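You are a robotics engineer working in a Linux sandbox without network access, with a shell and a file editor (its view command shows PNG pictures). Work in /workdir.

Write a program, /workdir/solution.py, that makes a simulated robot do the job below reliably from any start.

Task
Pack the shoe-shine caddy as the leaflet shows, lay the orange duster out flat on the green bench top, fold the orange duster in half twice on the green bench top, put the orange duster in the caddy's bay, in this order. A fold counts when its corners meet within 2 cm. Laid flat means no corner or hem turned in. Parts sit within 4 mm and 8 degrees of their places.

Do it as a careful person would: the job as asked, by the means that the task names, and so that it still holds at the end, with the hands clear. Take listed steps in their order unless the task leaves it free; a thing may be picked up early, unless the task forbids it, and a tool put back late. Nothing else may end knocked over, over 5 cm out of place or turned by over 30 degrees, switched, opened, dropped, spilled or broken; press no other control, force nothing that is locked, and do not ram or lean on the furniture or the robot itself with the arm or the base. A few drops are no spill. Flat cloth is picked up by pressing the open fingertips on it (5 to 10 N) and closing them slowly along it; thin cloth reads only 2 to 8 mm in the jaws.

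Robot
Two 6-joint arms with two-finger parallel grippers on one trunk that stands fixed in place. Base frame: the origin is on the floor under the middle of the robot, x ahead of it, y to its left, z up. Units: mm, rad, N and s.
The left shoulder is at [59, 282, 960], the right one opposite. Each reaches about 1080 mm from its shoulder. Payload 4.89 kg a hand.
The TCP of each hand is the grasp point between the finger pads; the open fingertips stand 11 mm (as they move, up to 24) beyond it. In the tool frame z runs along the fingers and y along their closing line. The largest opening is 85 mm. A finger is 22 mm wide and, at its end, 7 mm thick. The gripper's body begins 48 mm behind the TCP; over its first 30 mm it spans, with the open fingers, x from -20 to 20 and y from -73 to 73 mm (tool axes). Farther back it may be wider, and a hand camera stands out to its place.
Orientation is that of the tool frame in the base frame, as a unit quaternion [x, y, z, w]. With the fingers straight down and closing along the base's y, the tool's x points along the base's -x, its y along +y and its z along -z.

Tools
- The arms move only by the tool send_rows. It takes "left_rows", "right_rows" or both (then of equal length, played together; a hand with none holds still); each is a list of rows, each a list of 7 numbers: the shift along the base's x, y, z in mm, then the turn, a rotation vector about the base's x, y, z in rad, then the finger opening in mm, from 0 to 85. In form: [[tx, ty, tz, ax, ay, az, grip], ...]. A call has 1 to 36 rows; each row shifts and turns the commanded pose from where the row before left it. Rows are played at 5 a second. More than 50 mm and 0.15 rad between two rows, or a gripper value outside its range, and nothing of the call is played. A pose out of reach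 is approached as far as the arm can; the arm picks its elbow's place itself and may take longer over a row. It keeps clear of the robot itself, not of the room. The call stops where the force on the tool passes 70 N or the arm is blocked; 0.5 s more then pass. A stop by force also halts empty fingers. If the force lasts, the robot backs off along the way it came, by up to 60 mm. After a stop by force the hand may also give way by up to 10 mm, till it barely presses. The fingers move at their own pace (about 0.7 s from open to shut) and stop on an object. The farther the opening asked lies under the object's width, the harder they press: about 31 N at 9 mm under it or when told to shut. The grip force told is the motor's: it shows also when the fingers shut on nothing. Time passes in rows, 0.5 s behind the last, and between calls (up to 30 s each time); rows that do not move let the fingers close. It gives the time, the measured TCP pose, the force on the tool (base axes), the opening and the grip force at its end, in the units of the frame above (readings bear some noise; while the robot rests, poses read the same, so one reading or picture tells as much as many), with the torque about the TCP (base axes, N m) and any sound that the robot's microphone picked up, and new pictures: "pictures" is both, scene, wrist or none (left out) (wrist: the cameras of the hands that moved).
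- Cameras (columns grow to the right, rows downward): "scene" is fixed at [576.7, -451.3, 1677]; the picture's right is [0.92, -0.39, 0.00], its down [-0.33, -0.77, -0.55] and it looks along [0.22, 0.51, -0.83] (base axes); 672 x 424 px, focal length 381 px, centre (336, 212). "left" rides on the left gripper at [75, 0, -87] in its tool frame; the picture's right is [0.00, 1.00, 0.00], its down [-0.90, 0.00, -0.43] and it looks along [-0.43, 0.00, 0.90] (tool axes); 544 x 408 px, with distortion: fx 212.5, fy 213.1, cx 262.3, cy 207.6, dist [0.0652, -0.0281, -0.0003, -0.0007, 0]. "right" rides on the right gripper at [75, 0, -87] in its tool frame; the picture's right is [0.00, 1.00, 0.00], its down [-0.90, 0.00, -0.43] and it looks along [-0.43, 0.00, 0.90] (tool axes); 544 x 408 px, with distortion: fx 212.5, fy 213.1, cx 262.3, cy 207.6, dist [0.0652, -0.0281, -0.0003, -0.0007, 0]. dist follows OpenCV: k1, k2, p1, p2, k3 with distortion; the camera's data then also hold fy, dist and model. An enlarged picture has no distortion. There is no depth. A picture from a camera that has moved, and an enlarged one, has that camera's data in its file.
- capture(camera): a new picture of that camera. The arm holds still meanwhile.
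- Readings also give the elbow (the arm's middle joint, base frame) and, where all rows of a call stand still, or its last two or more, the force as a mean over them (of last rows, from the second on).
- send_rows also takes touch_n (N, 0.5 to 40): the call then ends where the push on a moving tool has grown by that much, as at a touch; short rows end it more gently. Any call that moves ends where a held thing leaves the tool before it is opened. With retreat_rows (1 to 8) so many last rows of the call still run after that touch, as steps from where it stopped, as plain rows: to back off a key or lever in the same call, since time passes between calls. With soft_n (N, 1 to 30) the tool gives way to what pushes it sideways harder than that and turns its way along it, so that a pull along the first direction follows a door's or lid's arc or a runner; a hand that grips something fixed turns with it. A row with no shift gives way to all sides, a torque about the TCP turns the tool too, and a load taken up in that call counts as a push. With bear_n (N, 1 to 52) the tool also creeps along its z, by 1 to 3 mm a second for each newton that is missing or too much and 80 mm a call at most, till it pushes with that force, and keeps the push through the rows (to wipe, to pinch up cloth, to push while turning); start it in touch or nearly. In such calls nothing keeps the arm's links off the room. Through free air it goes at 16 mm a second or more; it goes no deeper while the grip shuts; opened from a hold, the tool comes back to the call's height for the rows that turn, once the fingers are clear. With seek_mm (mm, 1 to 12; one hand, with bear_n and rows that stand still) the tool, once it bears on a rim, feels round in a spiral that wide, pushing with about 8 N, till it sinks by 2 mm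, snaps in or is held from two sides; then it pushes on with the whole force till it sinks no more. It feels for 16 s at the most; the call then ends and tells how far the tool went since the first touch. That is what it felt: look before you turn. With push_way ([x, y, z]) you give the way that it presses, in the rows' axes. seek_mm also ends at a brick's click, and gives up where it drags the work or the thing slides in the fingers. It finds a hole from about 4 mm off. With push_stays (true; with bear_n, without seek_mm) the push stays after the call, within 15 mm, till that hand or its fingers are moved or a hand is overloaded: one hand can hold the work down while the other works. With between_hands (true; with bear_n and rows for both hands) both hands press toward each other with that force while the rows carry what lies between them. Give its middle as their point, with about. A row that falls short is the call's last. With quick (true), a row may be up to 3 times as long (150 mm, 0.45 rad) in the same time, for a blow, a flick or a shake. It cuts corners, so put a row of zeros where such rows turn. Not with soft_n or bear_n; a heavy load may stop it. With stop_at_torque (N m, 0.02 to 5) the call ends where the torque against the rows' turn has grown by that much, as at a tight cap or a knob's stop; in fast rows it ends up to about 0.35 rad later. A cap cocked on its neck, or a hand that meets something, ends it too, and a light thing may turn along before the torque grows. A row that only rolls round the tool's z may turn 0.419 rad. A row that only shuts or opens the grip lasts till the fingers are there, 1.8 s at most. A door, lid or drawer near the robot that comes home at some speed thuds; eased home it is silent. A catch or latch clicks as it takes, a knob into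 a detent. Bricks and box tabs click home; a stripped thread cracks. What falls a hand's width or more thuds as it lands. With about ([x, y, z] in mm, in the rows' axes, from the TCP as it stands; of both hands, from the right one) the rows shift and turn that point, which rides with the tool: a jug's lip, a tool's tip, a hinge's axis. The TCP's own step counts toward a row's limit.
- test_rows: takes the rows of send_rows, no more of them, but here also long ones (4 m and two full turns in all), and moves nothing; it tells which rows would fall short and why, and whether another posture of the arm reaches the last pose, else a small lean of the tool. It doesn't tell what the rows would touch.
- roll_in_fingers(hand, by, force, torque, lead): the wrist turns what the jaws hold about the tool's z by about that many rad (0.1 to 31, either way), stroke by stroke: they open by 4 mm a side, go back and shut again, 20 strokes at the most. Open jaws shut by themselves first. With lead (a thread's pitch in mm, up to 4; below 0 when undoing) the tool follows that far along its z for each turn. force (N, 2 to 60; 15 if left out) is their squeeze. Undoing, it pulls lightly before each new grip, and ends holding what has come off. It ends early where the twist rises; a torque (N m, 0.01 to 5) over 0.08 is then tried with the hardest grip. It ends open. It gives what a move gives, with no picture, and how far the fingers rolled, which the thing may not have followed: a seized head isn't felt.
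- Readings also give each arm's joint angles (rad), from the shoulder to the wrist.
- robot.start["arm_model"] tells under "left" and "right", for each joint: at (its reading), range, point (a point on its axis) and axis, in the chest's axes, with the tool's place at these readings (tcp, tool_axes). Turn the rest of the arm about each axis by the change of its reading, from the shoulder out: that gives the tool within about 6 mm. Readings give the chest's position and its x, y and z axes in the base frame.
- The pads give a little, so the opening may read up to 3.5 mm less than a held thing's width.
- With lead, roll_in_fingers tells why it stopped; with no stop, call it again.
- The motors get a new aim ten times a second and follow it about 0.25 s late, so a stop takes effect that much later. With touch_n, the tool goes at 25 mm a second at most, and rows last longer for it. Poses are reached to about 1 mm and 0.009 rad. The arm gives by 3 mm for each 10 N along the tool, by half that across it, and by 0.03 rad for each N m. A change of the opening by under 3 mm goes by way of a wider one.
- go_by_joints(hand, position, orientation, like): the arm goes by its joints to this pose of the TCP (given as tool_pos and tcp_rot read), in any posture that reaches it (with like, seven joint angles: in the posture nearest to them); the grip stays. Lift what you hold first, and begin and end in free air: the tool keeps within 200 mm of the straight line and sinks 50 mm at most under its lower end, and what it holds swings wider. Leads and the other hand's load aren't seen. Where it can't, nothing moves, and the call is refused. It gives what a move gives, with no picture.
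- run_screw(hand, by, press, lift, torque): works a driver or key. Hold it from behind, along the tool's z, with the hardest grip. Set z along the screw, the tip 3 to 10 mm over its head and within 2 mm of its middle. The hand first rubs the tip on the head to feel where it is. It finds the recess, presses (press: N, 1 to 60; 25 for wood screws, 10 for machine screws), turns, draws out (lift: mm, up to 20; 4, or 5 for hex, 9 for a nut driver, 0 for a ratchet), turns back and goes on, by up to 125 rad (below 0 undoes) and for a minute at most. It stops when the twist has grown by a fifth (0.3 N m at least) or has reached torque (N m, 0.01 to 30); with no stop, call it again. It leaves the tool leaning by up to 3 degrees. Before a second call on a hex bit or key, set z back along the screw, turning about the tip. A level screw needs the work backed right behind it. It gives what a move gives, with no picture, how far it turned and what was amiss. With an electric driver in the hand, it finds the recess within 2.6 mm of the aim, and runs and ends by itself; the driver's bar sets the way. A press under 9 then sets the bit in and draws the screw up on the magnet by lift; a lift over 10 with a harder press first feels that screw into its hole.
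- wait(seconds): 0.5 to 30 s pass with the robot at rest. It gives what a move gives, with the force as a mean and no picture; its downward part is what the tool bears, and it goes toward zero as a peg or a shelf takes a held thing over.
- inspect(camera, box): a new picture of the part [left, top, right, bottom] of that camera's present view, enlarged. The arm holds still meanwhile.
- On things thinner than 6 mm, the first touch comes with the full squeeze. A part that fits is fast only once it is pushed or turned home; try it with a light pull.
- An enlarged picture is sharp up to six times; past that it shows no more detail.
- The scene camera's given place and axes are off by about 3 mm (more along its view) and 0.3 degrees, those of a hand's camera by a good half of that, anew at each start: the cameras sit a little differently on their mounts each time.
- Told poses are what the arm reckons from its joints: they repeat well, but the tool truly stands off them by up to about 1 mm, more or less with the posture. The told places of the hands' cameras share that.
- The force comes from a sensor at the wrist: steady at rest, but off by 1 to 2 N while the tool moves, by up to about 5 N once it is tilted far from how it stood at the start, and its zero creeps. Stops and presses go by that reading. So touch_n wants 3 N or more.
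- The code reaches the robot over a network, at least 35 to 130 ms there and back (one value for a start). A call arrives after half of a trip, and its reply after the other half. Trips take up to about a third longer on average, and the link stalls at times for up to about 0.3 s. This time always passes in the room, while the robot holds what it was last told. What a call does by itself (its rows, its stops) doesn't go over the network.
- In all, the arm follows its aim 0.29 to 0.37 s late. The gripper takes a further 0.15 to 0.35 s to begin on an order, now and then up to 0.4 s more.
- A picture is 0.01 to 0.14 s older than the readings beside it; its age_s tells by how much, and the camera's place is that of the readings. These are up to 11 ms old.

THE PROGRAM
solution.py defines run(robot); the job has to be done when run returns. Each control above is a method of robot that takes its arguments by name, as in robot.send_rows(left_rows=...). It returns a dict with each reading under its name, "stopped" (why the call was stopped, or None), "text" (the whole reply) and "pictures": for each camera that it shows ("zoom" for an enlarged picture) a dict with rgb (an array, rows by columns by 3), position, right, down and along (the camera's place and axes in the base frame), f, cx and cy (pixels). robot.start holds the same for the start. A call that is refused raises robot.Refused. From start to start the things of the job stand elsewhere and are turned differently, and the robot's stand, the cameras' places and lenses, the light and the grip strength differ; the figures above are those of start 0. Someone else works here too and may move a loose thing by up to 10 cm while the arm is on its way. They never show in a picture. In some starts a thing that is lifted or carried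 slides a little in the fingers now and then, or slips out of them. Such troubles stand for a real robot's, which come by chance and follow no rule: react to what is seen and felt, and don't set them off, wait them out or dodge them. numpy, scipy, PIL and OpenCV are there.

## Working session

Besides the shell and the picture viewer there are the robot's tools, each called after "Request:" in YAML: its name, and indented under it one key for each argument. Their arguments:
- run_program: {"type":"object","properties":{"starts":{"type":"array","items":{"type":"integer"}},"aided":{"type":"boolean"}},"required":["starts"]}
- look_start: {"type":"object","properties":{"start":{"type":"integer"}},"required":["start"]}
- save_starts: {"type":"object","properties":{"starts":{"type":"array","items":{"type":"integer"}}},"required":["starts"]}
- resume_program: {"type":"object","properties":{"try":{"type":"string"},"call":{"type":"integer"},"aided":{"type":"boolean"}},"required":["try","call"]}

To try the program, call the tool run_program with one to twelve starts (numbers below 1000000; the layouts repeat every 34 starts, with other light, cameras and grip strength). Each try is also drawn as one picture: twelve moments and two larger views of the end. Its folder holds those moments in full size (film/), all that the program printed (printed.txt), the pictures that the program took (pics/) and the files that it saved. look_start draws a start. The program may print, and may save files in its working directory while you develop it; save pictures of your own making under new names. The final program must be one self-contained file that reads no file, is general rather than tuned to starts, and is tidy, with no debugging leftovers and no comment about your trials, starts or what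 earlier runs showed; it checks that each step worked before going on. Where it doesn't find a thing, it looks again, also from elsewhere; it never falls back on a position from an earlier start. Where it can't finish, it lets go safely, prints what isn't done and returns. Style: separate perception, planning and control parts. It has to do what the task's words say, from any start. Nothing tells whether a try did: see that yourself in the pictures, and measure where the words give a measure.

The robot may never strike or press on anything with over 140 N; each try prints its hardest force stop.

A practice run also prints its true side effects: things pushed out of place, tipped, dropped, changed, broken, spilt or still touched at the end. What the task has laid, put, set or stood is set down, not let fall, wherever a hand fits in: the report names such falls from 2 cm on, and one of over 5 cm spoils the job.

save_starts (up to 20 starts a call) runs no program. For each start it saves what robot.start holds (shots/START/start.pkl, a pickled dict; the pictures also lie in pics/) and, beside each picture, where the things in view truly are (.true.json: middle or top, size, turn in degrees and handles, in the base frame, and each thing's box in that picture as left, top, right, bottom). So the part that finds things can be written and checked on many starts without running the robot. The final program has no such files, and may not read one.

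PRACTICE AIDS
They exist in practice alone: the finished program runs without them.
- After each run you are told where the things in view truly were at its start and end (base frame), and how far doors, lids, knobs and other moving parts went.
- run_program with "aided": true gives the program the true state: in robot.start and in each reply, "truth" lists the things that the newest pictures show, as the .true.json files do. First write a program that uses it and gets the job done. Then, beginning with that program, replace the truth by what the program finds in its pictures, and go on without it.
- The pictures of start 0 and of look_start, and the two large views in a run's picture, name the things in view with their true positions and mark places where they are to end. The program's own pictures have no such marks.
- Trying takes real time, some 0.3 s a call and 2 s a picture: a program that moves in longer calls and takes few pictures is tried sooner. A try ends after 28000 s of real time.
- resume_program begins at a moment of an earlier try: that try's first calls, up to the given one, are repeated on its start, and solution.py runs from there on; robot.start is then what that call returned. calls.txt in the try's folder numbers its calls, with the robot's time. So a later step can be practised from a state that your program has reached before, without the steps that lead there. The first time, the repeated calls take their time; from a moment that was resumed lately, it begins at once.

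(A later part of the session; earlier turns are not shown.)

```bash
cd /workdir; cat src/c3_cloth.py src/g_control.py src/h_work.py
```

```text
# ======================================================================================
# Perception: the duster
# ======================================================================================

ALONG_HEM = 13.0  # from a corner to the middle of the fingers that work on it
FLAT = 10.0  # how far a hem or corner of the flat duster may seem to fall short


def orangeness(rgb):
    """Above zero on the duster, below it on the green bench; half-way at the border."""
    rgb = rgb.astype(np.float32)
    return (rgb[..., 0] - 1.1 * rgb[..., 1]) / (rgb[..., 0] + rgb[..., 1] + 20.0)


@dataclass
class Corner:
    """A sharp tip of the duster's outline. Its two sides run from it in the outline's sense."""
    tip: np.ndarray
    before: np.ndarray
    after: np.ndarray
    score: float

    @property
    def inward(self):
        return unit(self.before + self.after)


def trace_outline(mask, grid):
    """The largest outline of a mask, anticlockwise in the base frame, a point each mm."""
    contours, _ = cv2.findContours(mask.astype(np.uint8), cv2.RETR_EXTERNAL, cv2.CHAIN_APPROX_NONE)
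    if not contours:
        return None
    line = grid.place(max(contours, key=cv2.contourArea)[:, 0, ::-1])
    if len(line) < 50:
        return None
    line = ndimage.gaussian_filter1d(line, 1.0, axis=0, mode="wrap")
    if cv2.contourArea(line.astype(np.float32), True) < 0:
        line = line[::-1]
    line = np.vstack([line, line[:1]])
    run = np.r_[0, np.cumsum(np.linalg.norm(np.diff(line, axis=0), axis=1))]
    marks = np.arange(0, run[-1], 1.0)
    return np.c_[np.interp(marks, run, line[:, 0]), np.interp(marks, run, line[:, 1])]


def fit_line(points):
    """A point of the line, its way from the first point to the last, and the misfit."""
    middle = points.mean(0)
    _, spread, axes = np.linalg.svd(points - middle, full_matrices=False)
    way = axes[0] * np.sign((points[-1] - points[0]) @ axes[0])
    return middle, way, spread[1] / np.sqrt(len(points))


def cross2(a, b):
    return a[..., 0] * b[..., 1] - a[..., 1] * b[..., 0]


def find_corners(outline):
    """The outline's tips, best first: sharp, square ones with straight sides score near 1."""
    count = len(outline)
    back, forth = np.roll(outline, 9, 0) - outline, np.roll(outline, -9, 0) - outline
    bend = np.pi - np.arctan2(cross2(forth, back), np.sum(forth * back, 1)) % (2 * np.pi)
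    peaks = (bend == ndimage.maximum_filter1d(bend, 19, mode="wrap")) & (bend > 0.6)
    corners = []
    for i in np.flatnonzero(peaks):
        sides = [outline[(i + sense * np.arange(4, 46)) % count] for sense in (-1, 1)]
        (a, way_a, _), (b, way_b, _) = [fit_line(side[:16]) for side in sides]
        if cross2(way_b, way_a) < 0.25:
            continue
        tip = a + way_a * cross2(b - a, way_b) / cross2(way_a, way_b)
        (_, before, misfit_a), (_, after, misfit_b) = [fit_line(side) for side in sides]
        opening = np.arctan2(cross2(after, before), after @ before)
        blunt = max(np.linalg.norm(outline - tip, axis=1).min() - 1.0, 0.0)
        skew = (opening - np.pi / 2) / (0.3 if opening > np.pi / 2 else 0.5)
        flaws = skew ** 2 + (blunt / 1.5) ** 2 + (misfit_a ** 2 + misfit_b ** 2) / 1.2 ** 2
        corners.append(Corner(tip if blunt < 3 else outline[i], before, after, float(1 / (1 + flaws))))
    return sorted(corners, key=lambda corner: -corner.score)


@dataclass
class Flaw:
    """A hem or corner that falls short of the full square."""
    way: np.ndarray  # out of the square
    depth: float
    spots: list  # points of the square's rim, each with the depth there


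@dataclass(frozen=True, eq=False)
class Packet:
    """The duster folded twice."""
    middle: np.ndarray
    folds: np.ndarray  # the ways from its middle to its first fold and to its second

    @property
    def corners(self):
        """The loose corner, where the duster's own four meet, and the three others."""
        return self.middle + DUSTER_SIDE / 4 * np.array([(-1, -1), (-1, 1), (1, 1), (1, -1)]) @ self.folds

    @property
    def inward(self):
        return unit(self.folds.sum(0))

    def moved(self, turn, shift):
        return Packet(self.middle + shift, self.folds @ turn2(turn).T)


@dataclass
class Duster:
    """The duster as it shows from above."""
    outline: np.ndarray
    whole: bool = True  # whether the sight took in all of it
    shadows: callable = None  # gives how dark the thin shadows on it are, at some points

    @staticmethod
    def oblong(middle, way, length, width):
        """How it would show, neatly folded."""
        rim = Prism(length / 2, width / 2, 0, 0).rim(0)[:, :2]
        outline = np.linspace(rim, np.roll(rim, -1, 0), 100, endpoint=False).swapaxes(0, 1).reshape(-1, 2)
        return Duster(middle + outline @ turn2(angle_of(way)).T)

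    @cached_property
    def share(self):
        """The part of its full area that it covers."""
        return cv2.contourArea(self.outline.astype(np.float32)) / DUSTER_SIDE ** 2

    @cached_property
    def middle(self):
        return (self.outline.min(0) + self.outline.max(0)) / 2

    @cached_property
    def corners(self):
        """The tips that may be its own corners, the likeliest first. Spread out, it has all four, however blunt."""
        found = find_corners(self.outline)
        rounded = [Corner(tip, unit(before - tip), unit(after - tip), 0.05)
                   for before, tip, after in zip(np.roll(self.tips, 1, 0), self.tips, np.roll(self.tips, -1, 0))
                   if self.open and all(np.linalg.norm(tip - corner.tip) > 30 for corner in found)]
        return found + rounded

    @cached_property
    def box(self):
        """The sides and the turn of the smallest box round it."""
        _, sides, degrees = cv2.minAreaRect(self.outline.astype(np.float32))
        return sides, np.radians(degrees)

    @property
    def yaws(self):
        """The ways out of the four sides of that box."""
        return self.box[1] + np.arange(4) * np.pi / 2

    @cached_property
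    def tips(self):
        """The outermost points toward the corners of that box, anticlockwise."""
        return self.outline[(self.outline @ heading(self.yaws + np.pi / 4)).argmax(0)]

    def tip_toward(self, way):
        return self.tips[(self.tips @ way).argmax()]

    @property
    def sides(self):
        return np.linalg.norm(np.roll(self.tips, -1, 0) - self.tips, axis=1)

    @property
    def side_middles(self):
        return (np.roll(self.tips, -1, 0) + self.tips) / 2

    @property
    def diagonals(self):
        return np.linalg.norm(self.tips[:2] - self.tips[2:], axis=1)

    def as_packet(self, folds):
        """How it lies, folded twice with its folds facing about these ways.
        It is measured out from the corner where they meet, as the other ones may droop."""
        corner = (self.outline @ folds.sum(0)).argmax()
        sides = (self.outline[(corner + sense * np.arange(15, 100)) % len(self.outline)] for sense in (-1, 1))
        inward = sum(fit_line(side)[1] for side in sides)
        folds = folds @ turn2(angle_of(-inward) - angle_of(folds.sum(0))).T
        return Packet(((self.outline @ folds.T).max(0) - 2 - DUSTER_SIDE / 4) @ folds, folds)

    def inset(self, point):
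        """How far a point lies inside its outline."""
        return cv2.pointPolygonTest(self.outline.astype(np.float32), tuple(map(float, point)), True)

    def misfit(self, length, width):
        """By how much its sides and diagonals differ from those of an oblong, at the most."""
        return max(np.abs(np.sort(self.sides) - (width, width, length, length)).max(),
                   np.abs(self.diagonals - np.hypot(length, width)).max())

    def is_folded(self, length, slack=0.0):
        """Whether its outline is that of the duster folded to this length: once, or twice."""
        half = DUSTER_SIDE / 2
        if length > half:
            return self.misfit(length, half) < 18 + slack and np.all(np.sort(self.box[0]) < (half + 10.5 + slack, length + 17 + slack))
        return self.misfit(half, half) < 25 and max(self.box[0]) < half + 9.5 + slack

    def lies_in_bay(self, caddy):
        outline = into(caddy, np.c_[self.outline, np.zeros(len(self.outline))])
        return BAY.side_distance(outline).max() < 4 and 0.2 < self.share < 0.28 and self.misfit(DUSTER_SIDE / 2, DUSTER_SIDE / 2) < 28

    @property
    def open(self):
        """Whether it lies spread out, but for its hems and corners."""
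        return self.share > 0.78 and self.sides.min() > 0.7 * DUSTER_SIDE and self.sides.max() < DUSTER_SIDE + 25

    def reach(self, yaw, across):
        """Where the outline begins and ends along a way, on a line so far to its left."""
        local = self.outline @ turn2(yaw)
        off = np.abs(local[:, 1] - across)
        along = local[off < off.min() + 1.0, 0]
        return along.min(), along.max()

    @cached_property
    def flaws(self):
        """How far each hem and each corner may be turned in. What a width lacks is laid to both its ends."""
        flaws = []
        for yaw in self.yaws:
            across = self.outline @ left_of(heading(yaw))
            stations = np.linspace(across.min() + 18, across.max() - 18, 4)
            spans = np.array([self.reach(yaw, y) for y in stations])
            depths = DUSTER_SIDE - np.ptp(spans, axis=1)
            rim = np.c_[spans[:, 0] + DUSTER_SIDE, stations] @ turn2(yaw).T
            flaws.append(Flaw(heading(yaw), depths[1:3].max(), [spot for spot in zip(rim, depths) if spot[1] > 4]))
        for yaw in self.yaws + np.pi / 4:
            chord = (self.outline @ heading(yaw)).max() - 20
            low, high = self.reach(yaw - np.pi / 2, chord)
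            depth = (high - low) / 2 - 20
            flaws.append(Flaw(heading(yaw), depth, [(turn2(yaw) @ (chord + 20 + depth, -(low + high) / 2), depth)]))
        return flaws

    def flap_shows(self, flaw):
        """Whether something lies turned in on top there: its edge then casts a shadow."""
        aside = np.arange(-10, 11, 5)[:, None] * left_of(flaw.way)
        bands = (rim - (depth + np.arange(3, depth + 14))[:, None, None] * flaw.way + aside for rim, depth in flaw.spots)
        return any(np.median(self.shadows(band).max(0)) > 0.1 for band in bands)

    @property
    def turned_in(self):
        if not self.open:
            return np.inf
        return max(0.7 * self.misfit(DUSTER_SIDE, DUSTER_SIDE), *(flaw.depth for flaw in self.flaws))

    def lanes(self, way):
        """The ends and the middle of the side that faces a way, and the way square out of that side."""
        side = np.argmax((np.roll(self.tips, -1, 0) - self.tips) @ left_of(way) / self.sides)
        a, b = self.tips[side], self.tips[(side + 1) % 4]
        along = unit(b - a)
        return [a + ALONG_HEM * along, (a + b) / 2, b - ALONG_HEM * along], -left_of(along)

    def curl(self, rim, outward):
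        """How far in from a point of the rim the shadow of a turned-back hem or fold lies; 0 if there is none."""
        depths = np.arange(6, 92)
        lane = rim - depths[:, None, None] * outward + np.arange(-6, 7, 3)[:, None] * left_of(outward)
        shadow = np.median(ndimage.maximum_filter1d(self.shadows(lane), 5, axis=0), axis=1)
        return depths[shadow > 0.14].max(initial=2) - 2


def thin_shadows(rgb, mask):
    """How much darker than its surroundings each pixel well inside a mask is."""
    light = cv2.GaussianBlur(np.log(rgb[..., :2].sum(2, dtype=np.float32) + 10), (0, 0), 1.0)
    core = ndimage.binary_erosion(mask, iterations=4)
    return (ndimage.grey_closing(light * core, 11) - light) * core


def find_duster(sight, scene, z):
    """The duster's outline on the level plane at height z, or None."""
    pixels = np.moveaxis(np.indices(sight.hidden.shape)[::-1], 0, -1)
    hidden, wooden = sight.hidden.copy(), np.uint8(~scene.on_bench(sight.on_plane(pixels, BENCH_Z)[..., :2], 8))
    for frame, piece in scene.things():
        sight.cover(wooden if piece in (BAY, *BAY_WALLS) else hidden, out_of(frame, piece.corners))
    orange = sight.likeness["orange"]
    if not (orange > 0.7).any():
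        return None
    warmth = sight.tones[..., 1] + 0.35 * sight.tones[..., 0]  # the same in light and in shade
    warmer_than_wood = warmth - np.median(warmth[orange > 0.7]) + 0.1
    dye = np.where(wooden, warmer_than_wood > 0, orange + sight.likeness["brown"] + sight.likeness["red"])
    border = np.where(wooden, warmer_than_wood, orangeness(sight.rgb) - 0.03)

    def dyed_patch(grid, iterations):
        points = grid.points(z)
        dyed = (sight.sample(dye, points) > 0.5) & sight.shows(points, hidden) & scene.on_bench(points[..., :2], -70)
        return large_patches(ndimage.binary_opening(dyed, iterations=iterations)), points

    coarse = Grid(scene.bench - 70, scene.bench + BENCH_SIZE, 4.0)
    patch, points = dyed_patch(coarse, 1)
    if sight.sample(orange, points)[patch].sum() * coarse.step ** 2 < 2000:
        return None
    grid = Grid(points[patch].min(0)[:2] - 120, points[patch].max(0)[:2] + 120, 1.0)
    patch, points = dyed_patch(grid, 2)
    mask = ndimage.binary_dilation(patch, iterations=4) & (sight.sample(border, points) > 0)
    mask = ndimage.binary_opening(ndimage.binary_fill_holes(ndimage.binary_closing(mask, iterations=2)))
    outline = trace_outline(mask, grid)
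    cut = ndimage.binary_dilation(mask, iterations=3) & ~sight.shows(points)
    shadows = partial(grid.read, thin_shadows(sight.sample(sight.rgb, points), mask))
    return None if outline is None else Duster(outline, not cut.any(), shadows)

# ======================================================================================
# Control
# ======================================================================================

class Trouble(Exception):
    """A step that did not go as planned."""


class NoWay(Trouble):
    """A move that was not begun, as nothing clear leads there."""


class Hands:
    """Moves the two hands along straight lines between poses and keeps their readings."""

    ROWS_A_CALL = 36

    def __init__(self, robot):
        self.robot = robot
        self.reading = robot.start
        self.arms = {hand: Arm(robot.start, hand) for hand in HANDS}
        self.mounts = {}
        self.opening = {hand: 0.0 if self.squeeze(hand) > 5 else min(self.width(hand), 85.0)
                        for hand in HANDS}

    def pose(self, hand):
        return self.arms[hand].pose_from(self.reading, hand)

    def width(self, hand):
        return self.reading[hand + "_gripper_width"]

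    def squeeze(self, hand):
        return self.reading[hand + "_gripper_force"]

    def holds(self, hand):
        """Whether the jaws are shut on something."""
        return self.opening[hand] == 0 and self.width(hand) > 0.8

    def force(self, hand):
        return np.array(self.reading.get(hand + "_mean force", self.reading[hand + "_force"]))

    def send(self, rows, **options):
        """Play rows given by hand; tells why the robot stopped, or None."""
        count = len(next(iter(rows.values())))
        for first in range(0, count, self.ROWS_A_CALL):
            part = {hand + "_rows": np.round(some[first:first + self.ROWS_A_CALL], 4).tolist()
                    for hand, some in rows.items()}
            self.reading = self.robot.send_rows(**part, **options)
            for hand in rows:
                self.opening[hand] = part[hand + "_rows"][-1][6]
            if self.reading["stopped"]:
                return self.reading["stopped"]
        return None

    def rows_along(self, paths, opening, step, rest):
        """Rows that take each hand through its poses, all hands in step."""
        poses = {hand: [self.pose(hand)] for hand in paths}
        for goals in zip(*paths.values()):
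            legs = {hand: (poses[hand][-1], goal) for hand, goal in zip(paths, goals)}
            count = max(max(np.linalg.norm(b.pos - a.pos) / step, a.turn_to(b) / 0.14)
                        for a, b in legs.values())
            count = max(1, int(np.ceil(count)))
            for hand, (a, b) in legs.items():
                poses[hand] += [a.toward(b, (i + 1) / count) for i in range(count)]
        rows = {}
        for hand, line in poses.items():
            grip = opening.get(hand, self.opening[hand])
            line = line + [line[-1]] * rest
            rows[hand] = np.array([[*(b.pos - a.pos), *Rotation.from_matrix(b.rot @ a.rot.T).as_rotvec(), grip]
                                   for a, b in zip(line, line[1:])])
        return rows

    def move(self, paths, opening=None, step=48.0, rest=0, **options):
        """Go through the poses given by hand; tells why the robot stopped, or None."""
        return self.send(self.rows_along(paths, opening or {}, step, rest), **options)

    def work_jaws(self, openings, **options):
        """Go through the openings given by hand, standing still."""
        return self.send({hand: np.array([[0, 0, 0, 0, 0, 0, w] for w in widths], float)
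                          for hand, widths in openings.items()}, **options)

    def sight(self, hand, box=None):
        """What a hand's camera shows, all of it or a box enlarged."""
        if box is None:
            picture = self.robot.capture(camera=hand)["pictures"][hand]
        else:
            picture = self.robot.inspect(camera=hand, box=[int(v) for v in box])["pictures"]["zoom"]
        sight = Sight(picture, self.mounts.get(hand, np.eye(4)))
        for piece in finger_pieces(self.width(hand)):
            sight.cover(sight.hidden, out_of(self.pose(hand).frame, piece.corners))
        return sight

    def close_up(self, hand, points):
        """An enlarged sight that takes in these points."""
        lens = self.robot.start["pictures"][hand]
        start = self.arms[hand].pose_from(self.robot.start, hand)
        view = View(lens)
        pixels = view.project(out_of(start.frame, into(self.pose(hand).frame, points)))
        low, high = np.clip([pixels.min(0), pixels.max(0)], 0, view.size)
        size = view.size * np.clip(((high - low) / view.size).max(), 0.2, 1.0)
        corner = np.clip((low + high - size) / 2, 0, view.size - size)
        return self.sight(hand, [*corner, *(corner + size)])


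class Workplace:
    """Leads the hands round the things on the bench and keeps the scene up to date."""

    FREE_OF_FINGERS = (100, 0, 425, 243)
    # Two rounds of spots to look at, in the caddy's frame.
    SURVEY = (((-110, -260), (-110, -430), (70, -430), (220, -370), (90, -240)),
              ((0, -330), (-100, 0), (120, 0), (300, -250), (-100, 260), (150, 260)))

    def __init__(self, robot):
        self.hands = Hands(robot)
        self.arms = self.hands.arms
        self.scene = Scene([Part(kind, colour) for kind in LEAFLET_ORDER for colour in kind.colours])
        self.chance = np.random.default_rng(0)

    def obstacles(self, hand, but=None):
        """What a hand has to keep clear of once the other one is parked."""
        return obstacles_for(self.arms, self.scene, hand, but)

    def follow(self, paths, **options):
        """Go through poses in free air."""
        stop = self.hands.move(paths, **options)
        if stop or any(np.linalg.norm(self.hands.pose(hand).pos - way[-1].pos) > 14 for hand, way in paths.items()):
            raise Trouble(stop or "a hand fell short of its goal")

    def lead(self, hand, goal, opening):
        """Take an empty hand to a pose, round the other one as it stands."""
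        arm, start = self.arms[hand], self.hands.pose(hand)
        if np.linalg.norm(start.pos - goal.pos) < 3 and start.turn_to(goal) < 0.03:
            return
        obstacles = obstacles_for(self.arms, self.scene, hand, other_at=self.hands.pose(other(hand)))
        way = plan_way(arm, start, goal, max(opening, self.hands.width(hand)), obstacles)
        if way is None:
            raise NoWay(f"no clear way for the {hand} hand")
        self.follow({hand: way}, opening={hand: opening}, rest=1)

    def park(self, hand):
        self.lead(hand, parked_pose(self.arms[hand], self.scene), 85.0)

    def travel(self, hand, goal, opening=85.0):
        """Take an empty hand to a pose, the other one out of its way."""
        self.park(other(hand))
        self.lead(hand, goal, opening)

    def bring(self, goals, opening):
        """Take one empty hand or both to their poses."""
        starts = {hand: self.hands.pose(hand) for hand in goals}
        if all(np.linalg.norm((starts[hand].pos - goal.pos)[:2]) < 110 for hand, goal in goals.items()) and len(goals) > 1:
            paths = {hand: [starts[hand].toward(goal, share) for share in (0.25, 0.5, 0.75, 1)] for hand, goal in goals.items()}
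            if paths_are_clear(self.arms, self.scene, paths, 85):
                self.follow({hand: [goal] for hand, goal in goals.items()}, opening=dict.fromkeys(goals, opening))
                return
        first, *second = sorted(goals, key=lambda hand: np.linalg.norm(self.hands.pose(hand).pos - goals[hand].pos))
        self.travel(first, goals[first], opening)
        for hand in second:
            self.lead(hand, goals[hand], opening)

    def rise(self, hand, by):
        """Draw a hand straight up, and toward its shoulder where it could not reach otherwise."""
        arm, pose = self.arms[hand], self.hands.pose(hand)
        inward = at(unit((arm.base - pose.pos)[:2]), 0)
        ways = [[pose.moved(30 * UP), pose.moved(by * UP + back * inward)] for back in (0, 15, -15, 40)]
        self.hands.move({hand: next((way for way in ways if arm.reaches(way[-1])), ways[0][:1])}, step=25)

    def let_go(self):
        """Lower whatever a hand still holds till it touches, open the jaws, and lift the hands off the work."""
        hands = self.hands
        for hand in HANDS:
            if hands.holds(hand):
                hands.work_jaws({hand: [0, 0]})
            if hands.holds(hand):
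                hands.move({hand: [hands.pose(hand).at_height(BENCH_Z + 25)]}, step=10, touch_n=4)
                hands.work_jaws({hand: [min(hands.width(hand) + 12, 85)] * 2})
            if hands.pose(hand).pos[2] < BENCH_Z + 140:
                self.rise(hand, 90)

    def go_to_look(self, hand, target, distance, turn=0.0):
        """Bring a hand's camera over a point; tells whether the arm can do that."""
        poses = look_poses(self.arms[hand], at(target, BENCH_Z), distance, self.obstacles(hand), turn)
        for pose in itertools.islice(poses, 0, 7, 3):
            try:
                self.travel(hand, pose)
                return True
            except NoWay:
                continue
        return False

    def look(self, hand, target, distance, turn=0.0):
        """Sights from over a point: one, or none where the arm can't get there."""
        return [self.hands.sight(hand, self.FREE_OF_FINGERS)] if self.go_to_look(hand, target, distance, turn) else []

    def nearer_hand(self, xy):
        return min(HANDS, key=lambda hand: np.linalg.norm(self.arms[hand].base[:2] - xy[:2]) + 120 * (hand == "left"))

    def get_bearings(self):
        """Find the caddy, the bench and the leaflet from high above, and learn how the cameras sit."""
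        scene, sights, best = self.scene, [], 0.65
        for target in ((540, -80), (720, -120), (450, -130), (600, 100), (850, 0)):
            if best < 0.8 and self.go_to_look("right", target, 560, turn=-0.4):
                sights.append(self.hands.sight("right"))
                caddy, found = find_caddy(sights[-1], scene)
                if found > best:
                    scene.caddy, best = caddy, found
        if scene.caddy is None:
            raise Trouble("the caddy is not to be seen")
        for spot in ((170, 0, 0), (-100, -330, 0)):
            scene.bench = find_bench(sights)
            if self.go_to_look("right", out_of(scene.caddy, spot), 520, turn=-0.3):
                sights.append(self.hands.sight("right"))
        scene.bench = find_bench(sights)
        scene.leaflet = min(filter(None, (find_leaflet(sight, scene) for sight in sights)),
                            key=lambda pieces: pieces[0][1].half_width, default=[])
        for hand in HANDS:
            self.calibrate(hand)

    def calibrate(self, hand):
        """Learn how a hand's camera sits by looking at the caddy from several sides."""
        target = out_of(self.scene.caddy, (60, 0, 0))
        for _ in range(2):
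            sights = [sight for distance, turn in ((260, -1.9), (400, 0.0), (260, 1.4))
                      for sight in self.look(hand, target, distance, turn)]
            mount, caddy, found = fit_mount(sights, self.scene.caddy)
            if len(sights) > 1 and found > 0.6:
                self.hands.mounts[hand], self.scene.caddy = mount, caddy
                return
            self.refind_caddy(hand)
        raise Trouble(f"the {hand} camera can't make out the caddy")

    def refind_caddy(self, hand):
        for distance, turn in ((480, 0.0), (560, 0.8)):
            if self.go_to_look(hand, out_of(self.scene.caddy, (-60, 0, 0)), distance, turn):
                caddy, found = find_caddy(self.hands.sight(hand), self.scene)
                if found > 0.65:
                    self.scene.caddy = caddy
                    return
        raise Trouble("the caddy is lost from sight")

    def check_caddy(self, hand):
        """Make sure that the caddy stands where it did, else find it anew."""
        for sight in self.look(hand, self.scene.caddy[:2, 3], 420):
            caddy, found = fit_caddy(sight, self.scene)
            note("caddy", None, caddy, found)
            if found > 0.6:
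                self.scene.caddy = caddy
                return
        self.refind_caddy(hand)

    def check_parts(self, sight):
        """Forget the places of loose parts that the sight shows not to be there."""
        for part in self.scene.loose:
            shown = None if part.frame is None else top_shown(sight, part.kind, part.frame)
            if shown is not None and shown < 0.75:
                part.lose(part.frame[:2, 3])

    def spots_round(self, hand, xy):
        """Three spots round a point, from over which it shows from different sides; other ones each time."""
        outward = angle_of(xy - self.arms[hand].base[:2]) + self.chance.uniform(-0.4, 0.4)
        return xy + np.array([(20, 135), (-110, 0), (20, -135)]) @ turn2(outward).T

    def search(self, part, spots):
        """Look for a part that may lie anyhow, round one spot after the other."""
        tried = []
        for spot in spots:
            hand = self.nearer_hand(spot)
            sights = [sight for target in self.spots_round(hand, spot) for sight in self.look(hand, target, 420)]
            note("wide", part, sights, spot)
            for xy in stray_spots(sights, self.scene, part, spot):
                if part.frame is None and all(np.linalg.norm(xy - before) > 25 for before in tried):
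                    tried.append(xy)
                    part.frame = find_stray(self.look_closely(xy), self.scene, part, xy)
            if part.frame is not None:
                return

    def look_closely(self, xy):
        hand, box = self.nearer_hand(xy), Prism.disc(65, BENCH_Z, BENCH_Z + 80, tuple(xy)).corners
        return [self.hands.close_up(hand, box) for target in self.spots_round(hand, xy) if self.go_to_look(hand, target, 300)]

    def survey(self):
        """Search the bench for the upright parts whose place is not known, beside the caddy first."""
        scene, sights = self.scene, []
        for spots in self.SURVEY:
            for spot in spots:
                sights += self.look("right" if spot[1] <= 0 else "left", out_of(scene.caddy, at(spot, 0)), 400)
            for sight in sights:
                self.check_parts(sight)
            find_parts(sights, scene)
            if not scene.missing:
                return
```

```bash
cd /workdir; cat src/d_arm.py exp/cl.py tmp/cs.sh; sed -n 1,140p src/e_plan.py
```

```text
# ======================================================================================
# Planning: the arms' reach
# ======================================================================================

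class Arm:
    """Closed-form kinematics of one arm, in the elbow-up posture that it starts in."""

    def __init__(self, start, hand):
        model = start["arm_model"][hand]
        points = np.array(model["point"]) + np.array(start["chest position"])
        axes = np.array(model["axis"], float)
        self.side = axes[0, 2]
        self.base = points[0]
        across = unit(axes[1]) * self.side

        def span(a, b):
            step = points[b] - points[a]
            return np.linalg.norm(step - (step @ across) * across)

        self.upper, self.fore, self.wrist_drop = span(1, 3), span(3, 4), 100.0
        self.offset = (points[5] - points[0]) @ across
        tool_z = np.array(model["tool_axes"])[2]
        tcp = np.array(model["tcp"]) + np.array(start["chest position"])
        self.tool = (tcp - points[5]) @ tool_z
        self.limits = np.array(model["range"])[[0, 1, 3, 4, 5, 6]]

    @lru_cache(maxsize=16)
    def solve(self, pose):
        """Joint angles and joint places for a pose, or None where it is out of reach."""
        rot = pose.rot
        wrist = pose.pos - self.tool * rot[:, 2]
        level = (wrist - self.base)[:2] * [1, self.side]
        radius = np.linalg.norm(level)
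        if radius < self.offset + 20:
            return None
        pan = angle_of(level) - np.arcsin(self.offset / radius)
        out = np.array([np.cos(pan), self.side * np.sin(pan), 0.0])
        across = np.array([-np.sin(pan), self.side * np.cos(pan), 0.0])
        pitch = np.arctan2(-rot[:, 2] @ out, -rot[2, 2])
        link = np.cos(pitch) * out - np.sin(pitch) * UP
        knuckle = wrist - self.wrist_drop * link
        ahead, height = (knuckle - self.base) @ out, knuckle[2] - self.base[2]
        reach = np.hypot(ahead, height)
        cosine = (reach ** 2 - self.upper ** 2 - self.fore ** 2) / (2 * self.upper * self.fore)
        if abs(cosine) > 1:
            return None
        elbow = np.arccos(cosine)
        lift = np.arctan2(ahead, height) - np.arctan2(self.fore * np.sin(elbow),
                                                      self.upper + self.fore * cosine)
        roll = self.side * np.arctan2(np.cross(-link, rot[:, 0]) @ rot[:, 2], -link @ rot[:, 0])
        unleant = pan - self.side * pose.yaw
        joints = np.array([pan, lift, elbow, lift + elbow - pitch,
                           np.arccos(np.clip(rot[:, 2] @ across, -1, 1)),
                           unleant + wrap(roll - unleant)])
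        bend = self.base + self.upper * (np.sin(lift) * out + np.cos(lift) * UP)
        places = [self.base + self.offset * across, bend + self.offset * across, bend,
                  knuckle - self.offset * across, knuckle, wrist]
        return joints, np.array(places)

    def reaches(self, pose):
        solved = self.solve(pose)
        if solved is None:
            return False
        spare = np.array([0.05, 0.05, 0.0, 0.05, 0.2, 0.05])
        joints, places = solved
        within = (joints > self.limits[:, 0] + spare) & (joints < self.limits[:, 1] - spare)
        clear_of_itself = joints[4] < 2.5 and np.linalg.norm(pose.pos - places[0]) > 170
        return bool(within.all() and clear_of_itself and 0.28 < joints[2] < self.limits[2, 1] - 0.12)

    def pose_from(self, reading, hand):
        """The TCP's pose in a reading, its yaw counted the way the last joint is wound."""
        joints = reading[hand + "_joint angles"]
        rot = Rotation.from_quat(reading[hand + "_tcp_rot"]).as_matrix()
        return Pose.from_rot(reading[hand + "_tool_pos"], rot, self.side * (joints[0] - joints[6]))

import json
BUDGET=[1500,1350]
def vary(F): pass
def job(place):
    T={}
    for c in ('scene','left','right'):
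        for s in (START%34,START%34+34):
            for t in json.load(open(f'/workdir/shots/{s}/pics/000_{c}.true.json'))['things']: T[t['name']]=t
    for p,hole in zip(place.scene.parts,[h for k in LEAFLET_ORDER for h in k.holes]):
        p.hole=hole; t=T.get(p.name)
        if t: p.frame=frame_at((*t['centre'][:2],740),np.radians(t['yaw']))
    while True:
        F=Folder(place); vary(F); F.finish(); print('DONE')
#!/bin/bash
# compact cloth summary of a run
for d in /workdir/runs/$1_start${2:-*}; do echo; echo "=== ${d##*start} $(head -1 $d/dev.txt | cut -c1-18)"; sed -n '2,$p' $d/dev.txt | sed -n "${FROM:-1,\$}p" | grep -v "call \|caddy  \|laid  " | sed -E 's/^\[([0-9]+) [0-9]+ r[0-9]+\] seen /\1/; s/^\[[^]]*\] pinched //; s/ g[0-9]+//g; s/duster: //; s/; looking again//; s/    step /s/; s/it is not in the jaws/LOST/; s/, /,/g; s/ true / /; s/[0-9.]+\///; s/ \[[0-9,]+\] box/ box/; s/ top [0-9.]+//; s/( [-0-9]:[01]\.[0-9])+//; s/  +/ /g' | awk '{printf "%s|", $0} /FLAT|DONE|FOLD.*(True|False)$/ {printf "\n"}'; done


# ======================================================================================
# Planning: clearance, looks, ways and grasps
# ======================================================================================

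LINK_RADII = (66.0, 54.0, 56.0, 48.0)


@lru_cache
def hand_skin(width):
    fingers = finger_pieces(width)
    return np.vstack([skin(piece, 8) for piece in fingers[:4]]
                     + [skin(piece, 18) for piece in (*fingers[4:], *WRIST_PIECES)])


def gaps_to(arm, pose, width, obstacles, load=None):
    """The gap, up to 40 mm, between each obstacle and the hand, its load or the arm.
    The arm's radii hold a margin already, so its gaps count threefold."""
    if not arm.reaches(pose):
        return np.full(len(obstacles), -np.inf)
    hand = hand_skin(round(width))
    hand = out_of(pose.frame, hand if load is None else np.vstack([hand, load]))
    joints = arm.solve(pose)[1][1:]
    points = np.vstack([hand, np.linspace(joints[:-1], joints[1:], 8).reshape(-1, 3)])
    radii = np.r_[np.zeros(len(hand)), np.tile(LINK_RADII, 8)]
    weights = np.where(radii > 0, 3.0, 1.0)
    gaps = np.full(len(obstacles), 40.0)
    for i, (frame, piece) in enumerate(obstacles):
        low = points[:, 2] - radii < frame[2, 3] + piece.high + 40
        if low.any():
            gaps[i] = ((piece.distance(into(frame, points[low])) - radii[low]) * weights[low]).min(initial=40.0)
    return gaps


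def clearance(arm, pose, width, obstacles, load=None):
    return gaps_to(arm, pose, width, obstacles, load).min()


def parked_pose(arm, scene):
    """Where a hand waits on its own side: drawn back, or stretched out to keep the elbow low."""
    poses = [Pose(at(arm.base[:2] + (ahead, inward * arm.side), z))
             for ahead, inward, z in ((330, -60, 1120), (400, 40, 1080), (780, -20, 990), (480, 190, 1020))]
    return next((pose for pose in poses if clearance(arm, pose, 85, scene.room() + scene.leaflet) > 30), poses[-1])


def arm_pieces(arm, pose):
    """An arm with its hand, as obstacles for the other one."""
    upright = pose.frame @ FINGERS_DOWN
    pieces = [(upright, piece) for piece in HAND_BULK]
    places = arm.solve(pose)[1]
    for a, b, radius in zip(places, places[1:], (LINK_RADII[0], *LINK_RADII)):
        tilt = unit(np.cross(UP, b - a)) * np.arccos(unit(b - a)[2])
        pieces.append((frame_at(a, turn=tilt), Prism.disc(radius, -radius / 2, np.linalg.norm(b - a) + radius / 2)))
    return pieces


def obstacles_for(arms, scene, hand, but=None, other_at=None):
    """All that a hand has to keep clear of while the other one is at a pose, or parked."""
    arm = arms[other(hand)]
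    return scene.things(but) + scene.room() + TRUNK + arm_pieces(arm, other_at or parked_pose(arm, scene))


def hover(arm, pose):
    """The pose from which the hand goes straight down to this one, or None."""
    return next((above for above in (pose.moved(rise * UP) for rise in (65, 45, 30)) if arm.reaches(above)), None)


def strain(arm, pose):
    """A cost for standing near the end of the arm's reach or of the wrist's roll."""
    joints = arm.solve(pose)[0]
    return 20 * max(0.6 - joints[2], 0) + 2 * max(abs(joints[5]) - 2.2, 0) + 10 * max(0.5 - np.sin(joints[4]), 0)


def wound(arm, pose):
    """The pose with its yaw counted so that the wrist's roll is within its range."""
    pan = angle_of(pose.pos - arm.base)
    return replace(pose, yaw=pan + wrap(pose.yaw - pan + 0.25 * arm.side) - 0.25 * arm.side)


def look_poses(arm, target, distance, obstacles, turn=0.0):
    """Poses from which the hand's camera sees a point, the steepest views first."""
    outward = unit((target - arm.base)[:2])
    for lean in sorted(np.arange(-0.6, 1.3, 0.06), key=abs):
        pose = Pose(np.zeros(3), angle_of(outward) + turn, lean * outward)
        pose = pose.moved(target - pose.rot @ (CAMERA_IN_TOOL + distance * unit((-0.06, 0, 1))))
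        if clearance(arm, pose, 85, obstacles) > 25 and strain(arm, pose) < 4:
            yield wound(arm, pose)


def stations(start, way):
    """Closely spaced poses along a way."""
    for a, b in zip([start, *way], way):
        count = 1 + int(max(np.linalg.norm(b.pos - a.pos) / 25, a.turn_to(b) / 0.15))
        yield from (a.toward(b, (i + 1) / count) for i in range(count))


def way_is_clear(arm, start, way, width, obstacles, load=None, margin=12.0):
    """Whether a way keeps the margin from each obstacle, or at least the gap that its ends have."""
    first, last = (gaps_to(arm, end, width, obstacles, load) for end in (start, way[-1]))
    needed = np.minimum(np.minimum(first, last) - 1, margin) if arm.reaches(start) else np.minimum(last - 1, 5)
    return all((gaps_to(arm, pose, width, obstacles, load) > needed).all() for pose in stations(start, way))


def hub_pose(arm, start, goal, inward=0.0):
    """A pose in free air between two others, half-way out from the shoulder."""
    middle = start.toward(goal, 0.5)
    out = turn2(inward * arm.side) @ unit((middle.pos - arm.base)[:2])
    return Pose(at(arm.base[:2] + 540 * out, 1050), middle.yaw)


def ways_between(arm, start, goal):
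    """Ways for the empty hand, the simple ones first."""
    highest = max(start.pos[2], goal.pos[2])
    if min(start.pos[2], goal.pos[2]) > BENCH_Z + 150:
        yield [goal]
    for z in (highest, highest + 60, highest + 160):
        yield [start.at_height(z), goal.at_height(z), goal]
    for inward, rise in itertools.product((0.0, 0.3), (80.0, 0.0)):
        for hubs in ([(start, goal)], [(start, start), (goal, goal)]):
            yield [start.moved(rise * UP), *(hub_pose(arm, *ends, inward) for ends in hubs),
                   goal.moved(rise * UP), goal]
    chance = np.random.default_rng(0)
    for _ in range(300):
        poses = [start.toward(goal, share) for share in np.sort(chance.random(chance.integers(1, 3)))]
        yield [Pose(at(pose.pos[:2] + chance.normal(0, 130, 2), chance.uniform(900, 1120)),
                    pose.yaw + chance.normal(0, 0.3), pose.lean * chance.random()) for pose in poses] + [goal]


def plan_way(arm, start, goal, width, obstacles):
    """Poses that lead the empty hand to the goal; the simplest clear way, or None."""
    return next((way for way in ways_between(arm, start, goal)
                 if way_is_clear(arm, start, way, width, obstacles, margin=20)), None)


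def plan_carry(arm, start, goal, width, obstacles, load):
    """Poses that carry a load from one pose to over another one; or None.
    The load stays upright and no higher than needed, so that it could not fall far."""
    low = [(frame, piece) for frame, piece in obstacles if piece.high < 100]
    leans = [turn2(-pose.yaw) @ pose.lean for pose in (start, goal)]
```

```bash
cd /workdir; cat tmp/tr.py; cat exp/dev.py; for s in 274 275 282; do echo == $s; grep -n "stopped\|duster:\|PUSHED\|SCOOP\|STOWED\|FOLD" runs/110_start$s/dev.txt | cut -c1-260; done
```

```text
# tr.py run_start from to : corners per call
import pickle,sys,numpy as np
np.set_printoptions(precision=0,suppress=True,linewidth=200)
H=pickle.load(open(f'/workdir/runs/{sys.argv[1]}/hist.pkl','rb'))
for n,name,k,r in H:
    if int(sys.argv[2])<=n<=int(sys.argv[3]):
        t={x['name']:x for x in r.get('truth',[])}.get('orange duster')
        rows={h:np.array(k[h+'_rows']) for h in('left','right') if h+'_rows' in k}
        print(n,name,{h[0]:(len(v),v[:,:3].sum(0),v[-1,6]) for h,v in rows.items()},{a:b for a,b in k.items() if a in('bear_n','touch_n')},r.get('stopped'),*[f"{h[0]} {r[h+'_tool_pos']} F{r[h+'_force']} w{r[h+'_gripper_width']}" for h in rows], np.array(t['own_corners']).tolist() if t else '')

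# ---------------- dev helpers ----------------
import time, pickle, os
START=int(os.getcwd().split("start")[-1]) if "start" in os.getcwd() else 0
class Spy:
    """wraps the robot: logs calls, keeps truth and pictures"""
    def __init__(s,robot,verbose=True):
        s._r=robot; s.start=robot.start; s.Refused=robot.Refused; s.n=0; s.t0=time.time(); s.log=[]; s.hist=[]; s.verbose=verbose
        s.truth={t['name']:t for t in robot.start.get('truth',[])}; s.last=robot.start
    def __getattr__(s,name):
        f=getattr(s._r,name)
        def call(**k):
            r=f(**k); s.n+=1
            if 'left_tool_pos' in r: s.last=r
            s.hist.append((s.n,name,k,{a:b for a,b in r.items() if a!='pictures'}))
            s.truth.update({t['name']:t for t in r.get('truth',[])})
            for c,p in (r.get('pictures') or {}).items(): s.log.append((s.n,c,p,r.get('truth')))
            known=('left_','right_','clock','chest','left joints allow','right joints allow')
            extra=[l for l in r['text'].split('\n') if not l.startswith(known) and 'of its own' not in l and l.strip()]
            extra=[l for l in extra if 'changed by as much' not in l and 'stops so far' not in l and 'hardest press' not in l]
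            if extra and s.verbose and name not in('capture','inspect'): print('      call',s.n,name,'|'.join(extra)[:75])
            return r
        return call
    def save(s): pickle.dump(s.log,open('log.pkl','wb')); pickle.dump(s.hist,open('hist.pkl','wb'))
    def show(s,tag,*hs):
        l=s.last; print(f"[{s.n} t={l['clock']} real={time.time()-s.t0:.0f}]",tag,*[f"{h[0].upper()} {l[h+'_tool_pos']} F{l[h+'_force']} w{l[h+'_gripper_width']} gf{l[h+'_gripper_force']}" for h in hs])
    def duster(s,quiet=False):
        d=s.truth.get('orange duster')
        if d and not quiet:
            C=np.array(d['own_corners']); print('     duster own',C.astype(int).tolist(),'sides',np.linalg.norm(C-np.roll(C,-1,0),axis=1).astype(int).tolist(),'top',d['top_z'],'open',d['lies_open'])
        return d
_logf=open('dev.txt','a',buffering=1)
import builtins
def print(*a,**k): builtins.print(*a,**k,file=_logf)
== 274
12:FOLD1 [22, 0, 23] [-15, 30, 23] [-8, 9, 1] True
13:      call 132 send_rows stopped in row 3 (left hand): the held thing left the tool; the commanded p
15:FOLD1 [0, 0, 0] [11, 15, 17] [-8, 11, 1] True
19:FOLD2 [0, 89, 0] SPREAD 135 xy 135 [[-134, -8, 4], [-7, 6, 10], [-15, -12, 16]] False
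20:duster: it is not folded neatly; looking again
31:FOLD1 [0, 0, 0] [-3, -4, 1] [17, -13, 15] True
35:FOLD2 [8, 34, 20] SPREAD 26 xy 23 [[0, 0, 0], [-6, 3, 2], [-16, 16, 13]] True
36:      call 273 send_rows stopped in row 3 (left hand): the held thing left the tool; the commanded p
38:FOLD2 [0, 0, 13] SPREAD 22 xy 20 [[0, 0, 0], [-6, -1, 2], [-19, 4, 9]] True
41:PUSHED SPREAD 22 xy 20 [[0, 0, 0], [-7, -1, 2], [-20, 4, 9]] turn 0.73 by [-159, 50] off [16, 9] -0.12 over 20 true 10 z 13
43:PUSHED SPREAD 23 xy 21 [[0, 0, 0], [-7, -1, 2], [-20, 4, 10]] turn 0.12 by [-16, 0] off [6, 1] -0.02 over 35 true 25 z 12
44:duster: stopped in row 10 (left hand): the force on the tool changed by as much as was asked; the commanded pose now lies on the row's line, as far along as the tool got; looking again
45:      call 303 send_rows stopped in row 3 (left hand): the force on the tool passed its limit at 88 
== 275
12:FOLD1 [19, 0, 0] [-4, 3, 2] [3, -8, 1] True
14:FOLD1 [0, 0, 0] [-5, -4, 0] [3, -8, 1] True
18:FOLD2 [0, 19, 16] SPREAD 36 xy 30 [[-4, -5, 0], [-23, -2, 11], [-30, 0, 19]] False
20:FOLD2 [18, 14, 0] SPREAD 33 xy 27 [[-3, -4, 0], [-22, -2, 12], [-27, -1, 19]] True
22:FOLD2 [17, 14, 0] SPREAD 32 xy 27 [[-5, -5, 0], [-24, -3, 11], [-27, -2, 17]] False
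24:FOLD2 [0, 14, 0] SPREAD 31 xy 26 [[-5, -5, 0], [-24, -3, 10], [-26, -3, 16]] True
27:PUSHED SPREAD 29 xy 25 [[-4, -6, 0], [-22, -5, 10], [-24, -6, 16]] turn 0.00 by [10, 59] off [-2, -6] 0.03 over -134 true -140 z 0
29:PUSHED SPREAD 37 xy 26 [[5, -3, 12], [-19, -11, 23], [-20, -12, 29]] turn 0.14 by [-165, 75] off [17, -15] 0.15 over 34 true 30 z -4
30:duster: stopped in row 9 (left hand): the force on the tool changed by as much as was asked; the commanded pose now lies on the row's line, as far along as the tool got; looking again
31:      call 220 send_rows stopped in row 2 (left hand): the force on the tool passed its limit at 83 
32:      call 221 send_rows stopped in row 3 (left hand): the force on the tool passed its limit at 76 
33:GAVE UP Trouble('stopped in row 3 (left hand): the force on the tool passed its limit at 76 N (the readings are from after the stop); the commanded pose is now the measured one')
== 282
10:FOLD1 [32, 0, 0] [-4, 11, 4] [2, -2, 6] True
12:FOLD1 [0, 0, 0] [0, 10, 2] [3, -3, 6] True
16:FOLD2 [0, 15, 16] SPREAD 23 xy 20 [[-10, 0, 2], [-20, 1, 11], [-5, 8, 13]] True
18:FOLD2 [0, 0, 0] SPREAD 18 xy 15 [[-10, -1, 2], [-15, -4, 10], [-5, 5, 10]] True
21:PUSHED SPREAD 39 xy 38 [[-10, 0, 2], [-31, -22, 7], [-17, -15, 8]] turn 0.61 by [-218, 100] off [25, 0] -0.18 over 4 true 2 z 0
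23:PUSHED SPREAD 38 xy 38 [[15, 6, 1], [32, 20, 6], [22, 20, 6]] turn 0.18 by [-25, 0] off [12, 3] -0.11 over 23 true 19 z -7
24:duster: stopped in row 9 (left hand): the force on the tool changed by as much as was asked; the commanded pose now lies on the row's line, as far along as the tool got; looking again
25:      call 158 send_rows stopped in row 3 (left hand): the force on the tool passed its limit at 96 
28:duster: it is not in the jaws; looking again
```

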